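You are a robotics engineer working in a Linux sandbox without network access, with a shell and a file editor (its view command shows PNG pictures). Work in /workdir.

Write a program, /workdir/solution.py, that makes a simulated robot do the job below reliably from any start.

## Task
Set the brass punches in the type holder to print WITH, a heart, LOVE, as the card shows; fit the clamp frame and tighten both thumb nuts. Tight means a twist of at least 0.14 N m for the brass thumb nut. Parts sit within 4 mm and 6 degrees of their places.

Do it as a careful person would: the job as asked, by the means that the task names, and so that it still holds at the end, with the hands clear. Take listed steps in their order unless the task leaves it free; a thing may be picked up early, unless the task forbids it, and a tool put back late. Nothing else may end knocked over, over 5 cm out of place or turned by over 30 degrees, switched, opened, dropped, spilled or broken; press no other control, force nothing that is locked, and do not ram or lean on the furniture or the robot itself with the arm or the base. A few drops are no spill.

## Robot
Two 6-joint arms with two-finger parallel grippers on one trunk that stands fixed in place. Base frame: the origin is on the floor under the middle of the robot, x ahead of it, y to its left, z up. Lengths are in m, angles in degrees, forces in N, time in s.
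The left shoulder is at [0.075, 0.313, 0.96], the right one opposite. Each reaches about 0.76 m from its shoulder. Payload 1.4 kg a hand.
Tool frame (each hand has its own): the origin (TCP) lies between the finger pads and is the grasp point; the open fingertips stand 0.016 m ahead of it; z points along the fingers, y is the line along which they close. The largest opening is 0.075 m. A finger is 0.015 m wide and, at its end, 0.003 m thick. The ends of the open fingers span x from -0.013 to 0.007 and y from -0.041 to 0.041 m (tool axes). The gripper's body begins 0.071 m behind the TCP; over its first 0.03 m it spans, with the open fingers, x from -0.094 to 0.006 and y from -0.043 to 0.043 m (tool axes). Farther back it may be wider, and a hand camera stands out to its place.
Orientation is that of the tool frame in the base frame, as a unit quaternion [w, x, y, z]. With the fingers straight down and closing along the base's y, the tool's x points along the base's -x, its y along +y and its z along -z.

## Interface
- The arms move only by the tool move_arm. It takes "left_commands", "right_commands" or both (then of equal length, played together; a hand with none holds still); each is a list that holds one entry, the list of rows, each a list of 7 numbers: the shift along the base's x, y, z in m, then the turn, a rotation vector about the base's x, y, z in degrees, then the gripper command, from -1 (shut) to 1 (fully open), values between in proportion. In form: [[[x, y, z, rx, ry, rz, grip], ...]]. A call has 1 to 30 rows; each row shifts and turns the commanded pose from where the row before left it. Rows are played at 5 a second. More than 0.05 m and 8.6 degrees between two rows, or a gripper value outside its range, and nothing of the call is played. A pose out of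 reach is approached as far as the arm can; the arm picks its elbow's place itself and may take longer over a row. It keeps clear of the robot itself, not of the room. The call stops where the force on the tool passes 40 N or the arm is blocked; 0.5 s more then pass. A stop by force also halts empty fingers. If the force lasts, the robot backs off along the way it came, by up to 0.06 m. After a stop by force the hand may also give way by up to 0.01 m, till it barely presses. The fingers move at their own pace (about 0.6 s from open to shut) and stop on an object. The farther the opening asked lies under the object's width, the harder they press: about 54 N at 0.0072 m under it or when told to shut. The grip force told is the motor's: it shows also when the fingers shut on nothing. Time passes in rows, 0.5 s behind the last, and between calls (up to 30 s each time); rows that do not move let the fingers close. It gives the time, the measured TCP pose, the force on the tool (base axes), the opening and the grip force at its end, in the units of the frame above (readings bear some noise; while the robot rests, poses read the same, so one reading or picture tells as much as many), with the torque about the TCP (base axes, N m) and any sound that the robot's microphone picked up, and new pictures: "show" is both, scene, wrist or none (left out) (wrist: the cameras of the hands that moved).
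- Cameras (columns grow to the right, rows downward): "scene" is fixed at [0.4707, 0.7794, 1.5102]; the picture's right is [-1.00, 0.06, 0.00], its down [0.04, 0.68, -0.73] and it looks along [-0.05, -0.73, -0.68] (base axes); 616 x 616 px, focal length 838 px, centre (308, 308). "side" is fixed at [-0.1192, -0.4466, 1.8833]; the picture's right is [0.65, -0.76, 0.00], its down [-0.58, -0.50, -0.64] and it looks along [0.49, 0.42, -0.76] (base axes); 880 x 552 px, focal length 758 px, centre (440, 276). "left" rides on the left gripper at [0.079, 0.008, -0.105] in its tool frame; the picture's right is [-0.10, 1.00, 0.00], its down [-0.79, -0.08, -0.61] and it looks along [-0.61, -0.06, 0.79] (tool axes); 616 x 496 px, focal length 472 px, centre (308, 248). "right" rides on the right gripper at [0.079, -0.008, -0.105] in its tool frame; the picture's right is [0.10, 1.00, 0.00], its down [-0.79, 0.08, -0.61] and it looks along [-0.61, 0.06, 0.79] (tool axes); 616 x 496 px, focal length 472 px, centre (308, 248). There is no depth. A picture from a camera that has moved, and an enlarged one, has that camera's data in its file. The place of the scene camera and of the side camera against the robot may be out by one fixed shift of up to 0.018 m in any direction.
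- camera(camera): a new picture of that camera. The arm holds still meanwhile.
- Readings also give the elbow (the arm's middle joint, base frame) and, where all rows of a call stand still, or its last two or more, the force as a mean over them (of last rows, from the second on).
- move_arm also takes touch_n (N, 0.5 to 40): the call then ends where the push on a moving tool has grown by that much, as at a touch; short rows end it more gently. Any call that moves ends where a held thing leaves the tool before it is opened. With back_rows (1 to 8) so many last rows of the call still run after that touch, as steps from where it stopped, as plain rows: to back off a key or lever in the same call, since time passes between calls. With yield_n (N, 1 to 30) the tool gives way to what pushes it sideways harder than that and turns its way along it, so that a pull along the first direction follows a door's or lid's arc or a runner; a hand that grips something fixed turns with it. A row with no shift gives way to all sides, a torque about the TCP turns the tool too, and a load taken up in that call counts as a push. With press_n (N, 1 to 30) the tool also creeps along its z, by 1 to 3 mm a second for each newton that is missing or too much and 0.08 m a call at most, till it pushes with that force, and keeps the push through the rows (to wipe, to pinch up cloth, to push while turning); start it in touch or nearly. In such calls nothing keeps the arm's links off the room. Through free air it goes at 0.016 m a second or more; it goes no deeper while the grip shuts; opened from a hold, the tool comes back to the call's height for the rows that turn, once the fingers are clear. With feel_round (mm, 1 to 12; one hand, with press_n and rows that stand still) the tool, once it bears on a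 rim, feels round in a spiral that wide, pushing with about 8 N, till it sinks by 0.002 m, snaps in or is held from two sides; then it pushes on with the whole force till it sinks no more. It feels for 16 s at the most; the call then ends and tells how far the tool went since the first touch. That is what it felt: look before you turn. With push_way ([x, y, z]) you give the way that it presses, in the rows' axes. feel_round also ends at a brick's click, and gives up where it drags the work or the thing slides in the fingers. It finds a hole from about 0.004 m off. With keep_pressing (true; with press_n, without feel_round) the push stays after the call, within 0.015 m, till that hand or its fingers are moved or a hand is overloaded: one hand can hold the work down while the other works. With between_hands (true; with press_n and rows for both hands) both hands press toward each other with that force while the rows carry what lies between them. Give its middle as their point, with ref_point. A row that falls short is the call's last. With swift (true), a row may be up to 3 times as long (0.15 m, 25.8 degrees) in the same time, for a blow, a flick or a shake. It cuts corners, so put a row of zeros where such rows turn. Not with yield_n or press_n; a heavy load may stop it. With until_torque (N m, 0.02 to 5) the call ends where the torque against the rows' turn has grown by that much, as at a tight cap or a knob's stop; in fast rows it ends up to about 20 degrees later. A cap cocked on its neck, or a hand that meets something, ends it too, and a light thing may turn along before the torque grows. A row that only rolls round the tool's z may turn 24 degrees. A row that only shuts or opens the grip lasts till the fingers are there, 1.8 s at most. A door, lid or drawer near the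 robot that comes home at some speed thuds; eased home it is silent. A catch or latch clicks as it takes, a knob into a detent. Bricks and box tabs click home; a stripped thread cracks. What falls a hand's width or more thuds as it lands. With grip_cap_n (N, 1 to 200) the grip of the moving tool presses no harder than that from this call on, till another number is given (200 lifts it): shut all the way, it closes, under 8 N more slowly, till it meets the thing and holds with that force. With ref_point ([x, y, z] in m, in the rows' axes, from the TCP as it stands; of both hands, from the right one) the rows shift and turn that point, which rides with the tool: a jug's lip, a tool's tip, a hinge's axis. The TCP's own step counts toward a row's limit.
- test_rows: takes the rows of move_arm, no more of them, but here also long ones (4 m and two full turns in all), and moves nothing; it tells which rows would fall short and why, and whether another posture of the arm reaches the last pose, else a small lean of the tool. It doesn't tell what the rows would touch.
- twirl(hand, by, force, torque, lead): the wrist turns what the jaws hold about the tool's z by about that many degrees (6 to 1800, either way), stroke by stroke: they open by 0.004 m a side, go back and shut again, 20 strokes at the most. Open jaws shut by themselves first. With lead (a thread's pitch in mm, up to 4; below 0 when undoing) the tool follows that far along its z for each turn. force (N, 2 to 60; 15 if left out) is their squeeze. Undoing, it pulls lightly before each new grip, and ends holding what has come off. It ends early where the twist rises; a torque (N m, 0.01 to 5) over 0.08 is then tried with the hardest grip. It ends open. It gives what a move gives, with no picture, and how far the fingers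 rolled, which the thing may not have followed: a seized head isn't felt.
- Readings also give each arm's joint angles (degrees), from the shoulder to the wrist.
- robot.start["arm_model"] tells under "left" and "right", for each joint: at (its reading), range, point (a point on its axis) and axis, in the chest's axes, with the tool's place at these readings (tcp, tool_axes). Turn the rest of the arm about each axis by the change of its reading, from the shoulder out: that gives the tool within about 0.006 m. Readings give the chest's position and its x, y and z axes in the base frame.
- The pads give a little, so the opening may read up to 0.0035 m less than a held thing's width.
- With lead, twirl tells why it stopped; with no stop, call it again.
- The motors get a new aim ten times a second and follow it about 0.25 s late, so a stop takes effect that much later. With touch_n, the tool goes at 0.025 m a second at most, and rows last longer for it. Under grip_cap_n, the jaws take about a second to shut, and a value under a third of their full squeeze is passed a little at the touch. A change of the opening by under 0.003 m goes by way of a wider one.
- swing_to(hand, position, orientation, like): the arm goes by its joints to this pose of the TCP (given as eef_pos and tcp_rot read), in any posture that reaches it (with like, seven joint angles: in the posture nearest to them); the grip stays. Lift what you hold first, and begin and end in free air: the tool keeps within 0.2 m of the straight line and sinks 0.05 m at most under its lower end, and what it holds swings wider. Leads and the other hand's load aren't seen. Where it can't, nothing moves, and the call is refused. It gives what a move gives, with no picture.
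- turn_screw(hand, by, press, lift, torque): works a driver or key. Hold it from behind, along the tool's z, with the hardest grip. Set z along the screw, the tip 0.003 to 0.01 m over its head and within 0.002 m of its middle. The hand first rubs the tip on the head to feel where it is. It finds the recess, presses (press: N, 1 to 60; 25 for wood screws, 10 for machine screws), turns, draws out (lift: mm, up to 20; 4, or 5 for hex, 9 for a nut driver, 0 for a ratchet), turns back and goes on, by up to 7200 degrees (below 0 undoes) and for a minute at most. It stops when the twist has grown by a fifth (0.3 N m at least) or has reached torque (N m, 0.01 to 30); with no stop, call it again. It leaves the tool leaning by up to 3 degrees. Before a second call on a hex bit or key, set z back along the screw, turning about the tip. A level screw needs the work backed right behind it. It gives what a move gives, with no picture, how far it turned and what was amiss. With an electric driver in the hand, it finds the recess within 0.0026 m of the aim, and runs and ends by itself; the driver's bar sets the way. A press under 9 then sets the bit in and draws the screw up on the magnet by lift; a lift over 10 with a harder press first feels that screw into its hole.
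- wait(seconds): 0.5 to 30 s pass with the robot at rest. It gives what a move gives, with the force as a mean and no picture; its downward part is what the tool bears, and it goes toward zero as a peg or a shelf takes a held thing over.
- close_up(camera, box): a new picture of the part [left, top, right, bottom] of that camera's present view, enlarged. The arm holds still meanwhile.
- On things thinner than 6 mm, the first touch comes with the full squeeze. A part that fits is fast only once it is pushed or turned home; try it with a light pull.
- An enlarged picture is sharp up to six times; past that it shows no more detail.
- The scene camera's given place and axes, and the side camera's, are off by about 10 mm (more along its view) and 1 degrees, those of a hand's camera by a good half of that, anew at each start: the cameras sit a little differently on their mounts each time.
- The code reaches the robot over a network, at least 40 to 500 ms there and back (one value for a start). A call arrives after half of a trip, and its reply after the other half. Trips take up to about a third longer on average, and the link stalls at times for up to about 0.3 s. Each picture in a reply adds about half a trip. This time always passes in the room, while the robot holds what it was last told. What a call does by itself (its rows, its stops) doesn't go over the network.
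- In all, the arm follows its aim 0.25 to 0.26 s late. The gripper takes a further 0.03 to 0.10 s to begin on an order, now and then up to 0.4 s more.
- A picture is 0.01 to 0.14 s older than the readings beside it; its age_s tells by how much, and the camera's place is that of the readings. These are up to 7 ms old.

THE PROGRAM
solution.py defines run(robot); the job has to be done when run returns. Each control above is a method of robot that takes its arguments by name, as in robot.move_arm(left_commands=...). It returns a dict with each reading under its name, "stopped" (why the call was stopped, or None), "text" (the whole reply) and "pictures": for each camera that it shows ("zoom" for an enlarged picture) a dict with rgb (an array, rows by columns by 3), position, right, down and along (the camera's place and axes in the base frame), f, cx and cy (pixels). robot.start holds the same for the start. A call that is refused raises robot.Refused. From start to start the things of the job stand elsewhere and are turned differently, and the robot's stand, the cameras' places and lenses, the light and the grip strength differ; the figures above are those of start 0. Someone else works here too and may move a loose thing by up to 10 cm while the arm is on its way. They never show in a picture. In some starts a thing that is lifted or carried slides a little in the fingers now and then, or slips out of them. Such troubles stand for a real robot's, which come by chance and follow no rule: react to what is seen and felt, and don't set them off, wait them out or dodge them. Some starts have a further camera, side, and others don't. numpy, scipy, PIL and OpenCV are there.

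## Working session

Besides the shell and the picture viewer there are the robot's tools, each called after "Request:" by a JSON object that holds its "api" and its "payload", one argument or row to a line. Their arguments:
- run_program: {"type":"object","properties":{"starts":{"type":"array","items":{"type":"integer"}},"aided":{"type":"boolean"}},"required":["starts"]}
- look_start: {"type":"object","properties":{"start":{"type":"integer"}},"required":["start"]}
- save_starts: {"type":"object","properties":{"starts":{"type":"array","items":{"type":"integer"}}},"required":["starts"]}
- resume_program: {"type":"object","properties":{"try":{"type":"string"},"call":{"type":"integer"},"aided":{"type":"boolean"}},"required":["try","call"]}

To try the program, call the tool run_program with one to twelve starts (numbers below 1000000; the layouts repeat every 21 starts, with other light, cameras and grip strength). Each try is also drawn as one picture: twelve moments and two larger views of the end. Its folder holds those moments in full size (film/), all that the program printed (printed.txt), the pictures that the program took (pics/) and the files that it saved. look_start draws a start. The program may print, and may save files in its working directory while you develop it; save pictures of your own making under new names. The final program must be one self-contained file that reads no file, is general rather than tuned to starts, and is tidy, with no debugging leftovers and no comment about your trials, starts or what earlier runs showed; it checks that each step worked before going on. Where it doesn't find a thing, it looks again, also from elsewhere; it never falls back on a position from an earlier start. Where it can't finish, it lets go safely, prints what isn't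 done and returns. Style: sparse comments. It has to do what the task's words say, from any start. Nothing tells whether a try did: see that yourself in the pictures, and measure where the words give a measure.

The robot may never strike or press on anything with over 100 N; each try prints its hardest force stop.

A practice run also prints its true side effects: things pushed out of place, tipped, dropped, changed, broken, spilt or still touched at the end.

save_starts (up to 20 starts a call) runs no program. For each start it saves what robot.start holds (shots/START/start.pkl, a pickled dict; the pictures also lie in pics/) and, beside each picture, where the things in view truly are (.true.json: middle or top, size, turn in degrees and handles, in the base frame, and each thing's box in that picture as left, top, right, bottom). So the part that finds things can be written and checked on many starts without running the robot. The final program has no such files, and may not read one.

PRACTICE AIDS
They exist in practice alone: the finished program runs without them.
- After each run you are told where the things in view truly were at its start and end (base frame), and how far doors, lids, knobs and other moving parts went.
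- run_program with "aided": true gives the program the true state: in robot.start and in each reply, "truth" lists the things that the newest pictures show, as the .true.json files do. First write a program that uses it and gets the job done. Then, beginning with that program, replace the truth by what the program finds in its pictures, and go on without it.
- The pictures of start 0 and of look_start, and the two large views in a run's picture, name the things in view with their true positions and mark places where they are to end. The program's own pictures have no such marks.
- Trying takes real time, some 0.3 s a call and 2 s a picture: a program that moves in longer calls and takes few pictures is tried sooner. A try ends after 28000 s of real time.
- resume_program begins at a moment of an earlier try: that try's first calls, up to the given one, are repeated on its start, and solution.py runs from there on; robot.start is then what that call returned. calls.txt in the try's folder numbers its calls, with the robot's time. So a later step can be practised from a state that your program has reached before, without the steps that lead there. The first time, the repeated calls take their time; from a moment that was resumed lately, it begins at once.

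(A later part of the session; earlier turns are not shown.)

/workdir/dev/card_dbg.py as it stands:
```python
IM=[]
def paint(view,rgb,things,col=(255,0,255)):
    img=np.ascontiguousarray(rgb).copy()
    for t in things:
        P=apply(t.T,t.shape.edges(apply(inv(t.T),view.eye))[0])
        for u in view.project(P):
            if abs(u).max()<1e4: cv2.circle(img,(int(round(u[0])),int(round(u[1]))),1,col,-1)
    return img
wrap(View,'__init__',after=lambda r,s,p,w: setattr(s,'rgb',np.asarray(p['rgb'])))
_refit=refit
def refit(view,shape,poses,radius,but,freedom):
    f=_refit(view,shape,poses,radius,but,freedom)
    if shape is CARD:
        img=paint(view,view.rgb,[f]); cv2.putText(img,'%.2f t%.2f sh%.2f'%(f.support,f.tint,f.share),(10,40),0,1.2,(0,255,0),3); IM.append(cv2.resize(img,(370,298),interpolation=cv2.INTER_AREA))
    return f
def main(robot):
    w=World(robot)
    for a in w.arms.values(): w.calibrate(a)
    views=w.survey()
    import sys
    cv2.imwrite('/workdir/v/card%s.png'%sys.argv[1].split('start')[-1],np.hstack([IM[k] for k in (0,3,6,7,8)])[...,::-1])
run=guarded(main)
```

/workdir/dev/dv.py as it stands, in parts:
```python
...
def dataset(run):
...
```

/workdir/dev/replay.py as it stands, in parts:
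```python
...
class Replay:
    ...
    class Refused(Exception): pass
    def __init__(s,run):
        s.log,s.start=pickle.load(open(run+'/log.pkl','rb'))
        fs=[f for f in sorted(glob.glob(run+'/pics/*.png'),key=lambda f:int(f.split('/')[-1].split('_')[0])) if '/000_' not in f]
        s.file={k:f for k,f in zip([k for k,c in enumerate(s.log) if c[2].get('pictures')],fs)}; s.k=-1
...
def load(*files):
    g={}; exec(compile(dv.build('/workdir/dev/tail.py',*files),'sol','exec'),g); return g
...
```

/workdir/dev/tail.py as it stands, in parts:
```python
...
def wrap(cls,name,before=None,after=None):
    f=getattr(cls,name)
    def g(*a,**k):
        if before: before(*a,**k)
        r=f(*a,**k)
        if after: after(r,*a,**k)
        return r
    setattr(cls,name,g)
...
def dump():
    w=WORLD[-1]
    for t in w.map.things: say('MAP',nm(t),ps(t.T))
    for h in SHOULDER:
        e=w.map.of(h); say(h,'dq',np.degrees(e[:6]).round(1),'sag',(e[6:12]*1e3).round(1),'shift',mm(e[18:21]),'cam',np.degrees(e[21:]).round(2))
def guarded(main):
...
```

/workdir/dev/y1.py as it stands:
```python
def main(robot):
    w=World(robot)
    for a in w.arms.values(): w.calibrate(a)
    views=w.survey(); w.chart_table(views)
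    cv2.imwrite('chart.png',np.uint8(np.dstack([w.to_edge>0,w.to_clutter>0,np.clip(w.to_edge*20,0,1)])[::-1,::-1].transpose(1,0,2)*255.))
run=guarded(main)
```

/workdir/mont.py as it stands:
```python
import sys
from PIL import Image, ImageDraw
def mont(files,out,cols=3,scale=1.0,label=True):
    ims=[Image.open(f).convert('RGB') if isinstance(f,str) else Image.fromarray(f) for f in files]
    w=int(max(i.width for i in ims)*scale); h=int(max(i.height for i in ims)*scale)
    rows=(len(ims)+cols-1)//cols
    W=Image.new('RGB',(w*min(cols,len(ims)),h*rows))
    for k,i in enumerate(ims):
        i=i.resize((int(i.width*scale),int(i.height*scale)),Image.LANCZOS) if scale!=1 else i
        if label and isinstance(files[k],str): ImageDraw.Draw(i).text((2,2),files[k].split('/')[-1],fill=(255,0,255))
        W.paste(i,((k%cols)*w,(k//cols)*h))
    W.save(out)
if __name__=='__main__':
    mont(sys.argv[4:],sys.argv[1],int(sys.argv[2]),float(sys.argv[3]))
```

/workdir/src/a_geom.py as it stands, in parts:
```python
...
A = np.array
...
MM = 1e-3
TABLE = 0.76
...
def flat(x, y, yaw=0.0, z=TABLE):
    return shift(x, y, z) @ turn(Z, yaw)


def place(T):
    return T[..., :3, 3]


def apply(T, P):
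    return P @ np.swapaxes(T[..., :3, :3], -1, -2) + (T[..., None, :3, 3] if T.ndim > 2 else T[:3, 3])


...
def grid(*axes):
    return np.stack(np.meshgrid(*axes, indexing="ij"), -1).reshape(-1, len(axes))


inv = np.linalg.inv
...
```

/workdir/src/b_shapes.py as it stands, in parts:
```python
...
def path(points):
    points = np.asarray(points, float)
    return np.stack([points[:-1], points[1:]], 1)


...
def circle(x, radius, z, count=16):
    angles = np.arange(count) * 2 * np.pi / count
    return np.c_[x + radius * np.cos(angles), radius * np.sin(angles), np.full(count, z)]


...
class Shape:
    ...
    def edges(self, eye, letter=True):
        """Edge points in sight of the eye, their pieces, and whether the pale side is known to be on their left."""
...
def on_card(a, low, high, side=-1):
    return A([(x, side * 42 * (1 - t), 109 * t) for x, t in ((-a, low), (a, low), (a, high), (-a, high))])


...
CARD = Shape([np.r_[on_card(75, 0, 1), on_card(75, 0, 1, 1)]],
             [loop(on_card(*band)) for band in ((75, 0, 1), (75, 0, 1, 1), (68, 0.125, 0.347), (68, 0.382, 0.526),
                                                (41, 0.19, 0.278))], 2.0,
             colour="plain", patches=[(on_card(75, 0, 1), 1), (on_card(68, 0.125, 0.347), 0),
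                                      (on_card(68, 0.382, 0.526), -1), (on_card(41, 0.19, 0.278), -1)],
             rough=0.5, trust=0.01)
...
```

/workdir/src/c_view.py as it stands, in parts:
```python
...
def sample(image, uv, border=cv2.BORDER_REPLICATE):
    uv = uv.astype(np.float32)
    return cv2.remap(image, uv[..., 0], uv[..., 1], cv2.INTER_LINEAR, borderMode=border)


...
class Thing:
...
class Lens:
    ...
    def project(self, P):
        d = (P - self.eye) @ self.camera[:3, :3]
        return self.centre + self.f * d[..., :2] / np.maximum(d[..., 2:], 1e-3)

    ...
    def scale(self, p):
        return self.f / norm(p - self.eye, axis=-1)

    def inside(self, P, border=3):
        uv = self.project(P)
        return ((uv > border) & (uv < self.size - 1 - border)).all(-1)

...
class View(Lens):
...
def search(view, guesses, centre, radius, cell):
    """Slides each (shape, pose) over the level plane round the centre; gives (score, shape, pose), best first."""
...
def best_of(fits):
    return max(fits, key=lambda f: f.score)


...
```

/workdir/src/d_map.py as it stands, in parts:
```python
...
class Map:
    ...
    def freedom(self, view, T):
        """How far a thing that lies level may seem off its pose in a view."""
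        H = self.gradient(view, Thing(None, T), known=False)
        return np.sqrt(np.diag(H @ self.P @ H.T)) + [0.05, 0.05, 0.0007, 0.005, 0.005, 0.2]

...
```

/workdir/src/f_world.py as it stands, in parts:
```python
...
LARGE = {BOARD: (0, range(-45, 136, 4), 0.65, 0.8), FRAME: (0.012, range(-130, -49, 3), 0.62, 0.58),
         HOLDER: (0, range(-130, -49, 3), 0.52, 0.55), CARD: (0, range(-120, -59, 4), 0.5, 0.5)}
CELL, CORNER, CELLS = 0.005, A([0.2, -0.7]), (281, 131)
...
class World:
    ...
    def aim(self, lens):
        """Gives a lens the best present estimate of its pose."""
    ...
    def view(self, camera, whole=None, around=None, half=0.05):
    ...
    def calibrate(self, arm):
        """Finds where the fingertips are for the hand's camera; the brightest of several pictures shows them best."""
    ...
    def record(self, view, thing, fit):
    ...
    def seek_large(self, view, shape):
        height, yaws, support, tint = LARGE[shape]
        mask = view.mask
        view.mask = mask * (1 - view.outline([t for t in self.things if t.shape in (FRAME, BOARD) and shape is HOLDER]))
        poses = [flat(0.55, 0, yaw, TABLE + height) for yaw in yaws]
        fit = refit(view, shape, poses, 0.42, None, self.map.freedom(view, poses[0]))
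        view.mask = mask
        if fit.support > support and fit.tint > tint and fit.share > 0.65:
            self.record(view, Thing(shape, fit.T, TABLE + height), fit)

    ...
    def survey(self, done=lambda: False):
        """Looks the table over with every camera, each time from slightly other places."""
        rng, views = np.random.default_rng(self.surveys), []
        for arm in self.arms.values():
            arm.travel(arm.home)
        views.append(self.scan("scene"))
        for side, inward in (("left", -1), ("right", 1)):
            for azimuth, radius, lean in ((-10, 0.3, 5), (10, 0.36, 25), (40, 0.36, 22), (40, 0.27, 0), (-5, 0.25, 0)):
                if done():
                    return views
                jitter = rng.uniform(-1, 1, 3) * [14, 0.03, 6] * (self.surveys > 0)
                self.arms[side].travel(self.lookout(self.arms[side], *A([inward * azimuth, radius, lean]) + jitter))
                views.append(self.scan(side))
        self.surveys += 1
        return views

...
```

View /workdir/v/m.png

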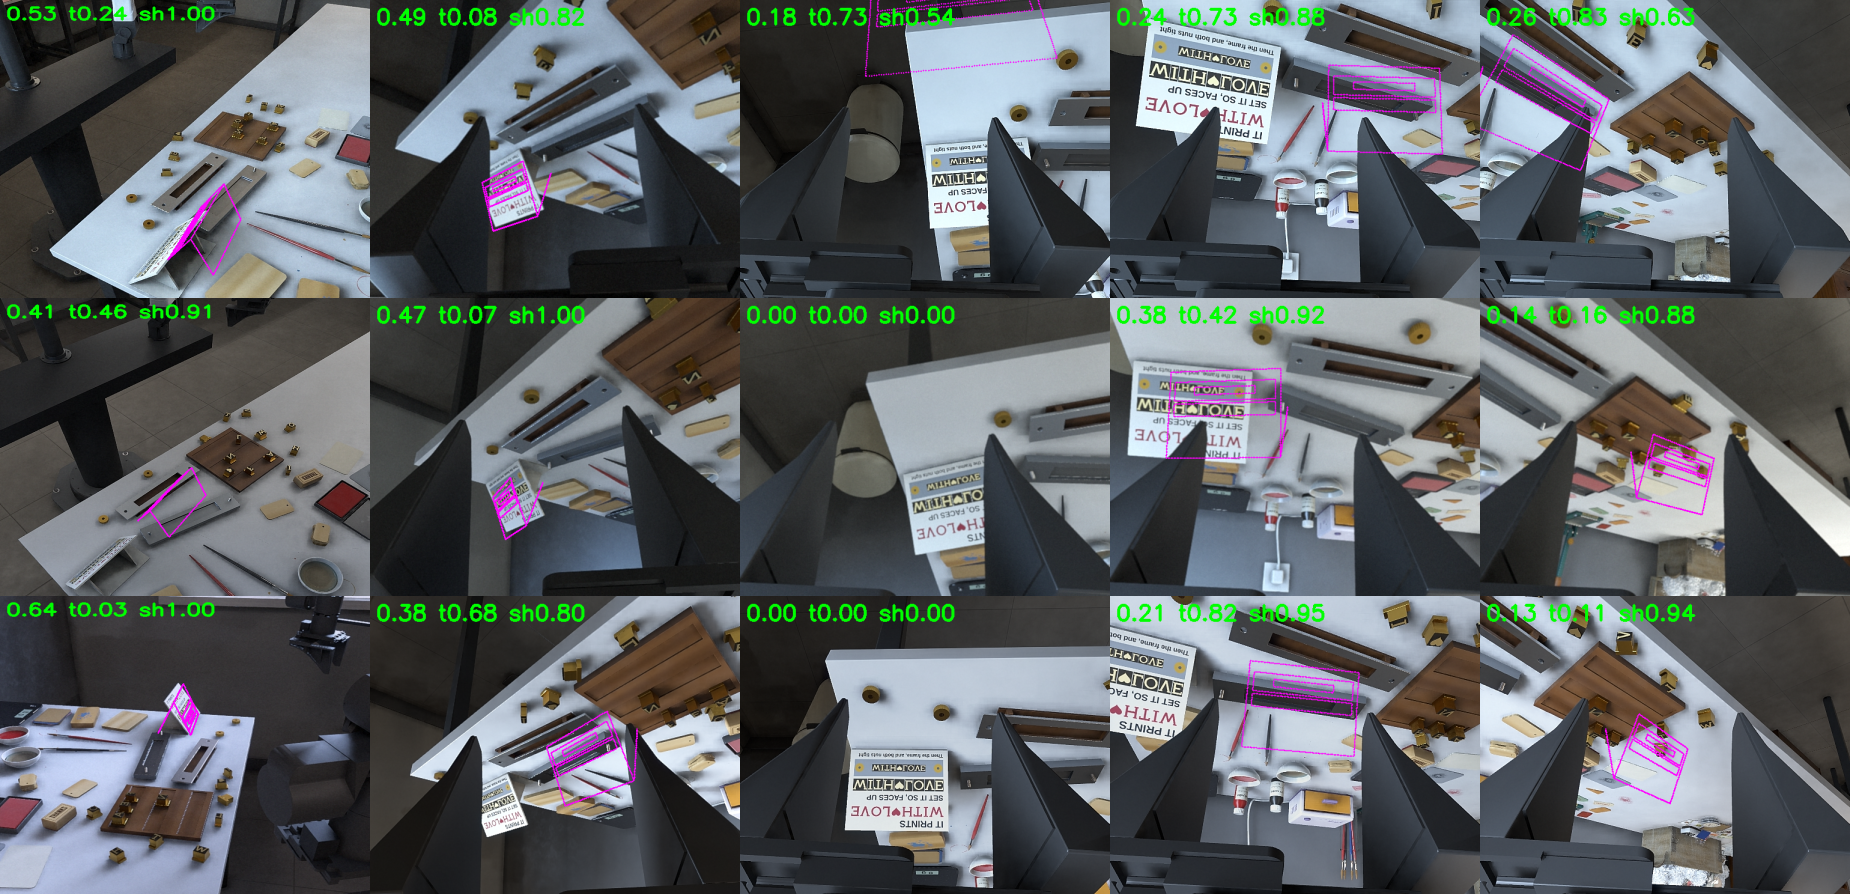

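```bash
cd /workdir; python - <<'E'
p='/workdir/src/f_world.py'; s=open(p).read()
old=s[s.index("        poses = [flat(0.55, 0, yaw, TABLE + height)"):s.index("        view.mask = mask\n        if fit.support > support")]
new='''        turned = lambda p: [flat(*p[:2], yaw, TABLE + height) for yaw in yaws]
        areas = [(A([0.55, 0]), 0.42)]
        if shape is CARD:
            middles = grid(np.arange(0.45, 0.76, 0.08), np.arange(-0.56, 0.6, 0.08), [TABLE + 0.05])
            found = [search(view, [(shape, T) for T in turned(p)[::2]], p, 0.045, 0.004)[0]
                     for p in middles[view.inside(middles, 30) & (view.scale(middles) > 900)]]
            areas = [(place(T), 0.025) for _, _, T in sorted(found, key=lambda f: -f[0])[:3]]
        fits = [refit(view, shape, turned(p), radius, None, self.map.freedom(view, turned(p)[0])) for p, radius in areas]
'''
s=s.replace(old,new)
s=s.replace('''        if fit.support > support and fit.tint > tint and fit.share > 0.65:
            self.record(view, Thing(shape, fit.T, TABLE + height), fit)''','''        fits = [fit for fit in fits if fit.support > support and fit.tint > tint and fit.share > 0.6]
        if fits:
            self.record(view, Thing(shape, best_of(fits).T, TABLE + height), best_of(fits))''')
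s=s.replace("CARD: (0, range(-120, -59, 4), 0.5, 0.5)","CARD: (0, range(-120, -59, 4), 0.6, 0.45)")
open(p,'w').write(s)
E
sed -i 's/\[IM\[k\] for k in (0,3,6,7,8)\]/(IM*5)[:5]/' dev/card_dbg.py
export OMP_NUM_THREADS=1 OPENBLAS_NUM_THREADS=1; cd v; (python ../dev/replay.py ../runs/013_start3 ../dev/y1.py; python ../dev/replay.py ../runs/013_start0 ../dev/y1.py) > a.txt 2>&1 & (python ../dev/replay.py ../runs/013_start5 ../dev/y1.py; python ../dev/replay.py ../runs/013_start17 ../dev/y1.py) > b.txt 2>&1; wait; grep -iE 'error|cpu' a.txt b.txt; grep -o 'card([^)]*)' a.txt b.txt;  grep card trace{0,3,5,17}.txt | cut -c1-150
```

```text
a.txt:calls 50 pics 30 t 92.7 cpu 48
a.txt:calls 53 pics 33 t 67.2 cpu 40
b.txt:calls 50 pics 30 t 83.2 cpu 51
b.txt:calls 51 pics 31 t 98.7 cpu 56
a.txt:card(9,-2,-0|t0 y2)
a.txt:card(10,-12,-1|t0 y-5)
b.txt:card(5,-1,-0|t0 y1)
trace0.txt: 45 p28     57   NEW r card [ 673.8 -238.1  760. ] yaw -99.2 tilt 0.0 d [ 0.1 -0.  -0.1] sup 0.60 tint 0.83 let 0.00 sh 0.92
trace0.txt: 53 p33     67   saw r card [ 648.  -264.4  760. ] yaw -99.7 tilt 0.0 d [-1.   0.6  0. ] sup 0.78 tint 0.59 let 0.00 sh 0.45
trace0.txt: 53 p33     67 MAP card [ 648.  -264.4  760. ] yaw -99.7 tilt 0.0
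trace3.txt: 50 p30     93   NEW r card [ 598.2 -296.6  760. ] yaw -87.9 tilt 0.0 d [ 0. -0. -0.] sup 0.65 tint 0.69 let 0.00 sh 0.66
trace3.txt: 50 p30     93 MAP card [ 598.2 -296.6  760. ] yaw -87.9 tilt 0.0
trace5.txt: 50 p30     83   NEW r card [ 638.8 -338.4  760. ] yaw -81.5 tilt 0.0 d [ 0.2  0.  -0.1] sup 0.70 tint 0.52 let 0.00 sh 0.79
trace5.txt: 50 p30     83 MAP card [ 638.8 -338.4  760. ] yaw -81.5 tilt 0.0
```

```bash
cd /workdir; cat > dev/card_dbg.py <<'E'
IM=[]
def paint(view,rgb,things,col=(255,0,255)):
    img=np.ascontiguousarray(rgb).copy()
    for t in things:
        P=apply(t.T,t.shape.edges(apply(inv(t.T),view.eye))[0])
        for u in view.project(P):
            if abs(u).max()<1e4: cv2.circle(img,(int(round(u[0])),int(round(u[1]))),0,col,-1)
    return img
wrap(View,'__init__',after=lambda r,s,p,w: setattr(s,'rgb',np.asarray(p['rgb'])))
del LARGE[CARD]
def main(robot):
    w=World(robot)
    for a in w.arms.values(): w.calibrate(a)
    views=w.survey()
    import sys
    pickle.dump([(v.rgb,w.aim(v).camera,v.f,v.centre,v.mask,w.white[v.name],v.name) for v in views],open('/workdir/v/views%s.pkl'%sys.argv[1].split('start')[-1],'wb'))
run=guarded(main)
E
export OMP_NUM_THREADS=1 OPENBLAS_NUM_THREADS=1; cd v; (for s in 0 3; do python ../dev/replay.py ../runs/013_start$s ../dev/card_dbg.py; done) > a.txt 2>&1 & (for s in 5 17; do python ../dev/replay.py ../runs/013_start$s ../dev/card_dbg.py; done) > b.txt 2>&1; wait; grep -iE 'error|cpu' a.txt b.txt
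cat > ../dev/t6.py <<'E'
import sys; sys.path[:0]=['/workdir/dev']
from dv import *
def views(s):
    out=[]
    for rgb,cam,f,c,mask,white,name in pickle.load(open('/workdir/v/views%d.pkl'%s,'rb')):
        v=View(dict(rgb=rgb,position=place(cam),right=cam[:3,0],down=cam[:3,1],along=cam[:3,2],f=f,cx=c[0]+.5,cy=c[1]+.5),white); v.mask=mask; v.rgb=rgb; v.name=name; out.append(v)
    return out
TRUE={0:(.634+.008,-.247-.002,-95),3:(.59,-.294,-90),5:(.626+.008,-.335-.002,-82),17:(.623+.0095,-.399-.004,-92)}
if __name__=='__main__':
    ims=[]
    for s,k in ((17,6),(3,7),(5,7),(0,7)):
        v=views(s)[k]; T=flat(*TRUE[s])
        x,t=np.meshgrid(np.arange(-90,90,.5),np.arange(1.1,-.1,-1/240)); P=np.dstack([x,-42*(1-t),109*t])*MM
        im=sample(v.rgb,v.project(apply(T,P))); 
        for tt in (0,1): im[int((1.1-tt)*240),::4]=(255,0,255)
        im[::4,30]=im[::4,330]=(255,0,255); ims.append(im)
    cv2.imwrite('/workdir/v/m.png',np.hstack(ims)[...,::-1])
E
python ../dev/t6.py
```

```text
a.txt:calls 56 pics 36 t 67.2 cpu 49
a.txt:calls 51 pics 31 t 92.7 cpu 45
b.txt:calls 51 pics 31 t 83.2 cpu 45
b.txt:calls 51 pics 31 t 98.7 cpu 45
```

View /workdir/v/m.png

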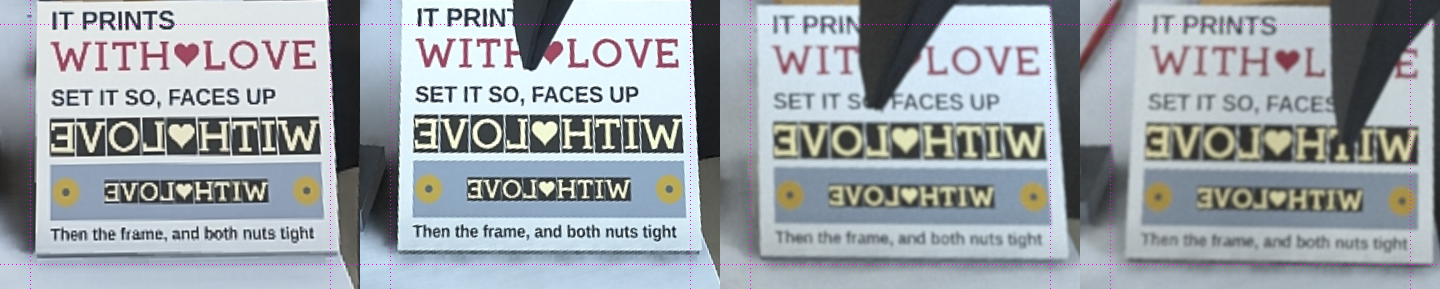

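```bash
cd /workdir; python - <<'E'
p='/workdir/src/b_shapes.py'; s=open(p).read()
s=s.replace("(x, side * 42 * (1 - t), 109 * t)","(x, side * 42.5 * (1 - t) + 8.2 * t, 109 * t)")
s=s.replace("(75, 0, 1), (75, 0, 1, 1), (68, 0.125, 0.347), (68, 0.382, 0.526),\n                                                (41, 0.19, 0.278))]","(75, 0, 1), (68, 0.125, 0.347), (68, 0.382, 0.526), (41, 0.19, 0.278))]")
open(p,'w').write(s)
E
cat > dev/t7.py <<'E'
from t6 import *
for s in TRUE:
    for k,v in enumerate(views(s)):
        t0=time.time(); turned=lambda p:[flat(*p[:2],yaw) for yaw in range(-120,-59,4)]
        middles=grid(np.arange(0.45,0.76,0.08),np.arange(-0.56,0.6,0.08),[TABLE+.05])
        found=[search(v,[(CARD,T) for T in turned(p)[::2]],p,0.045,0.004)[0] for p in middles[v.inside(middles,30)&(v.scale(middles)>1100)]]
        found.sort(key=lambda f:-f[0]); t1=time.time()
        fits=[refit(v,CARD,turned(place(T)),.025,None,A([.05,.05,.002,.01,.01,.2])) for _,_,T in found[:2]]
        if v.inside(A([*TRUE[s][:2],.81])) or any(f.support>.45 for f in fits): print(s,k,len(found),'%.1f %.1f'%(t1-t0,time.time()-t1),' | '.join('%.2f d%s sup%.2f t%.2f sh%.2f'%(q[0],((place(f.T)[:2]-TRUE[s][:2])*1e3).round(),f.support,f.tint,f.share) for q,f in zip(found,fits)))
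E
cd dev; python t7.py
```

```text
0 0 0 0.0 0.0 
0 3 6 0.1 0.4 0.98 d[-225.  260.] sup0.21 t0.58 sh0.80 | 0.96 d[-241.  183.] sup0.21 t0.69 sh0.99
0 6 9 0.2 0.4 0.63 d[-239.  -17.] sup0.20 t0.74 sh0.91 | 0.53 d[-178.  -20.] sup0.18 t0.07 sh0.99
0 7 9 0.2 0.4 1.54 d[  4. -13.] sup0.68 t0.82 sh1.00 | 1.19 d[  1. 131.] sup0.32 t0.88 sh1.00
0 10 5 0.1 0.4 0.64 d[-189.  -12.] sup0.32 t0.00 sh1.00 | 0.51 d[-249.   32.] sup0.15 t0.72 sh0.99
3 0 0 0.0 0.0 
3 3 8 0.2 0.4 0.82 d[-90. 186.] sup0.30 t0.57 sh1.00 | 0.80 d[  4. 270.] sup0.22 t0.77 sh1.00
3 6 10 0.2 0.4 0.70 d[ -7. 133.] sup0.34 t0.87 sh0.75 | 0.69 d[-202.   23.] sup0.16 t0.23 sh0.76
3 7 10 0.2 0.4 1.73 d[11. -3.] sup0.66 t0.71 sh1.00 | 1.31 d[ -3. 143.] sup0.35 t0.84 sh1.00
3 10 8 0.2 0.4 0.63 d[-95. 159.] sup0.31 t0.62 sh0.82 | 0.61 d[-161.   -0.] sup0.14 t0.00 sh1.00
5 0 0 0.0 0.0 
5 3 9 0.2 0.4 0.90 d[-223.  291.] sup0.23 t0.66 sh0.93 | 0.86 d[-98. 224.] sup0.44 t0.63 sh1.00
5 6 10 0.3 0.4 1.30 d[ 4. -6.] sup0.63 t0.52 sh1.00 | 0.73 d[-216.   68.] sup0.19 t0.75 sh0.95
5 7 10 0.3 0.4 1.75 d[ 8. -5.] sup0.64 t0.53 sh1.00 | 1.50 d[-20. 132.] sup0.26 t0.88 sh1.00
5 10 8 0.2 0.4 0.83 d[-34.   1.] sup0.46 t0.31 sh1.00 | 0.70 d[-178.    7.] sup0.16 t0.00 sh1.00
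17 0 0 0.0 0.0 
17 3 7 0.2 0.4 0.77 d[-230.  319.] sup0.20 t0.62 sh1.00 | 0.73 d[-100.  295.] sup0.35 t0.55 sh1.00
17 6 10 0.2 0.4 0.81 d[-218.  100.] sup0.22 t0.76 sh0.90 | 0.80 d[-218.  100.] sup0.22 t0.76 sh0.90
17 7 10 0.2 0.4 1.53 d[  1. 224.] sup0.26 t0.82 sh1.00 | 1.40 d[ -1. 225.] sup0.25 t0.84 sh1.00
17 10 8 0.2 0.4 0.68 d[-228.   80.] sup0.22 t0.76 sh1.00 | 0.61 d[-166.   56.] sup0.25 t0.05 sh1.00
```

```bash
cd /workdir; python - <<'E'
p='/workdir/src/f_world.py'; s=open(p).read()
s=s.replace("(view.scale(middles) > 900)","(view.scale(middles) > 1100)").replace("key=lambda f: -f[0])[:3]]","key=lambda f: -f[0])[:2]]")
s=s.replace("CARD: (0, range(-120, -59, 4), 0.6, 0.45)","CARD: (0, range(-120, -59, 4), 0.55, 0.45)")
s=s.replace("((-10, 0.3, 5), (10, 0.36, 25), (40, 0.36, 22), (40, 0.27, 0), (-5, 0.25, 0))","((40, 0.36, 22), (12, 0.36, 25), (-12, 0.34, 25), (-5, 0.26, 0), (40, 0.27, 0))")
open(p,'w').write(s)
E
cd dev; python - <<'E'
from dv import *
ims=[]
for run in ('../runs/011_start0','../runs/011_start7','../runs/011_start15'):
    D,T=dataset(run); print([(d['tag'],d['zoom']) for d in D if 'fr' in str(d['tag'])])
import pickle
from t6 import views
for s,k,c in ((3,7,(.508,-.083,.77)),(3,8,(.508,-.083,.77)),(17,7,(.547,-.169,.77)),(3,0,(.508,-.083,.77))):
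    v=views(s)[k]; u=v.project(A(c)).astype(int); h=int(.13*v.scale(A(c))); im=cv2.getRectSubPix(v.rgb,(2*h,h),(float(u[0]),float(u[1]))); ims.append(cv2.resize(np.uint8(255*(im/255)**.6),(900,450),interpolation=cv2.INTER_CUBIC))
cv2.imwrite('../v/m.png',np.vstack([np.hstack(ims[:2]),np.hstack(ims[2:])])[...,::-1])
E
```

```text
[]
[]
[]
```

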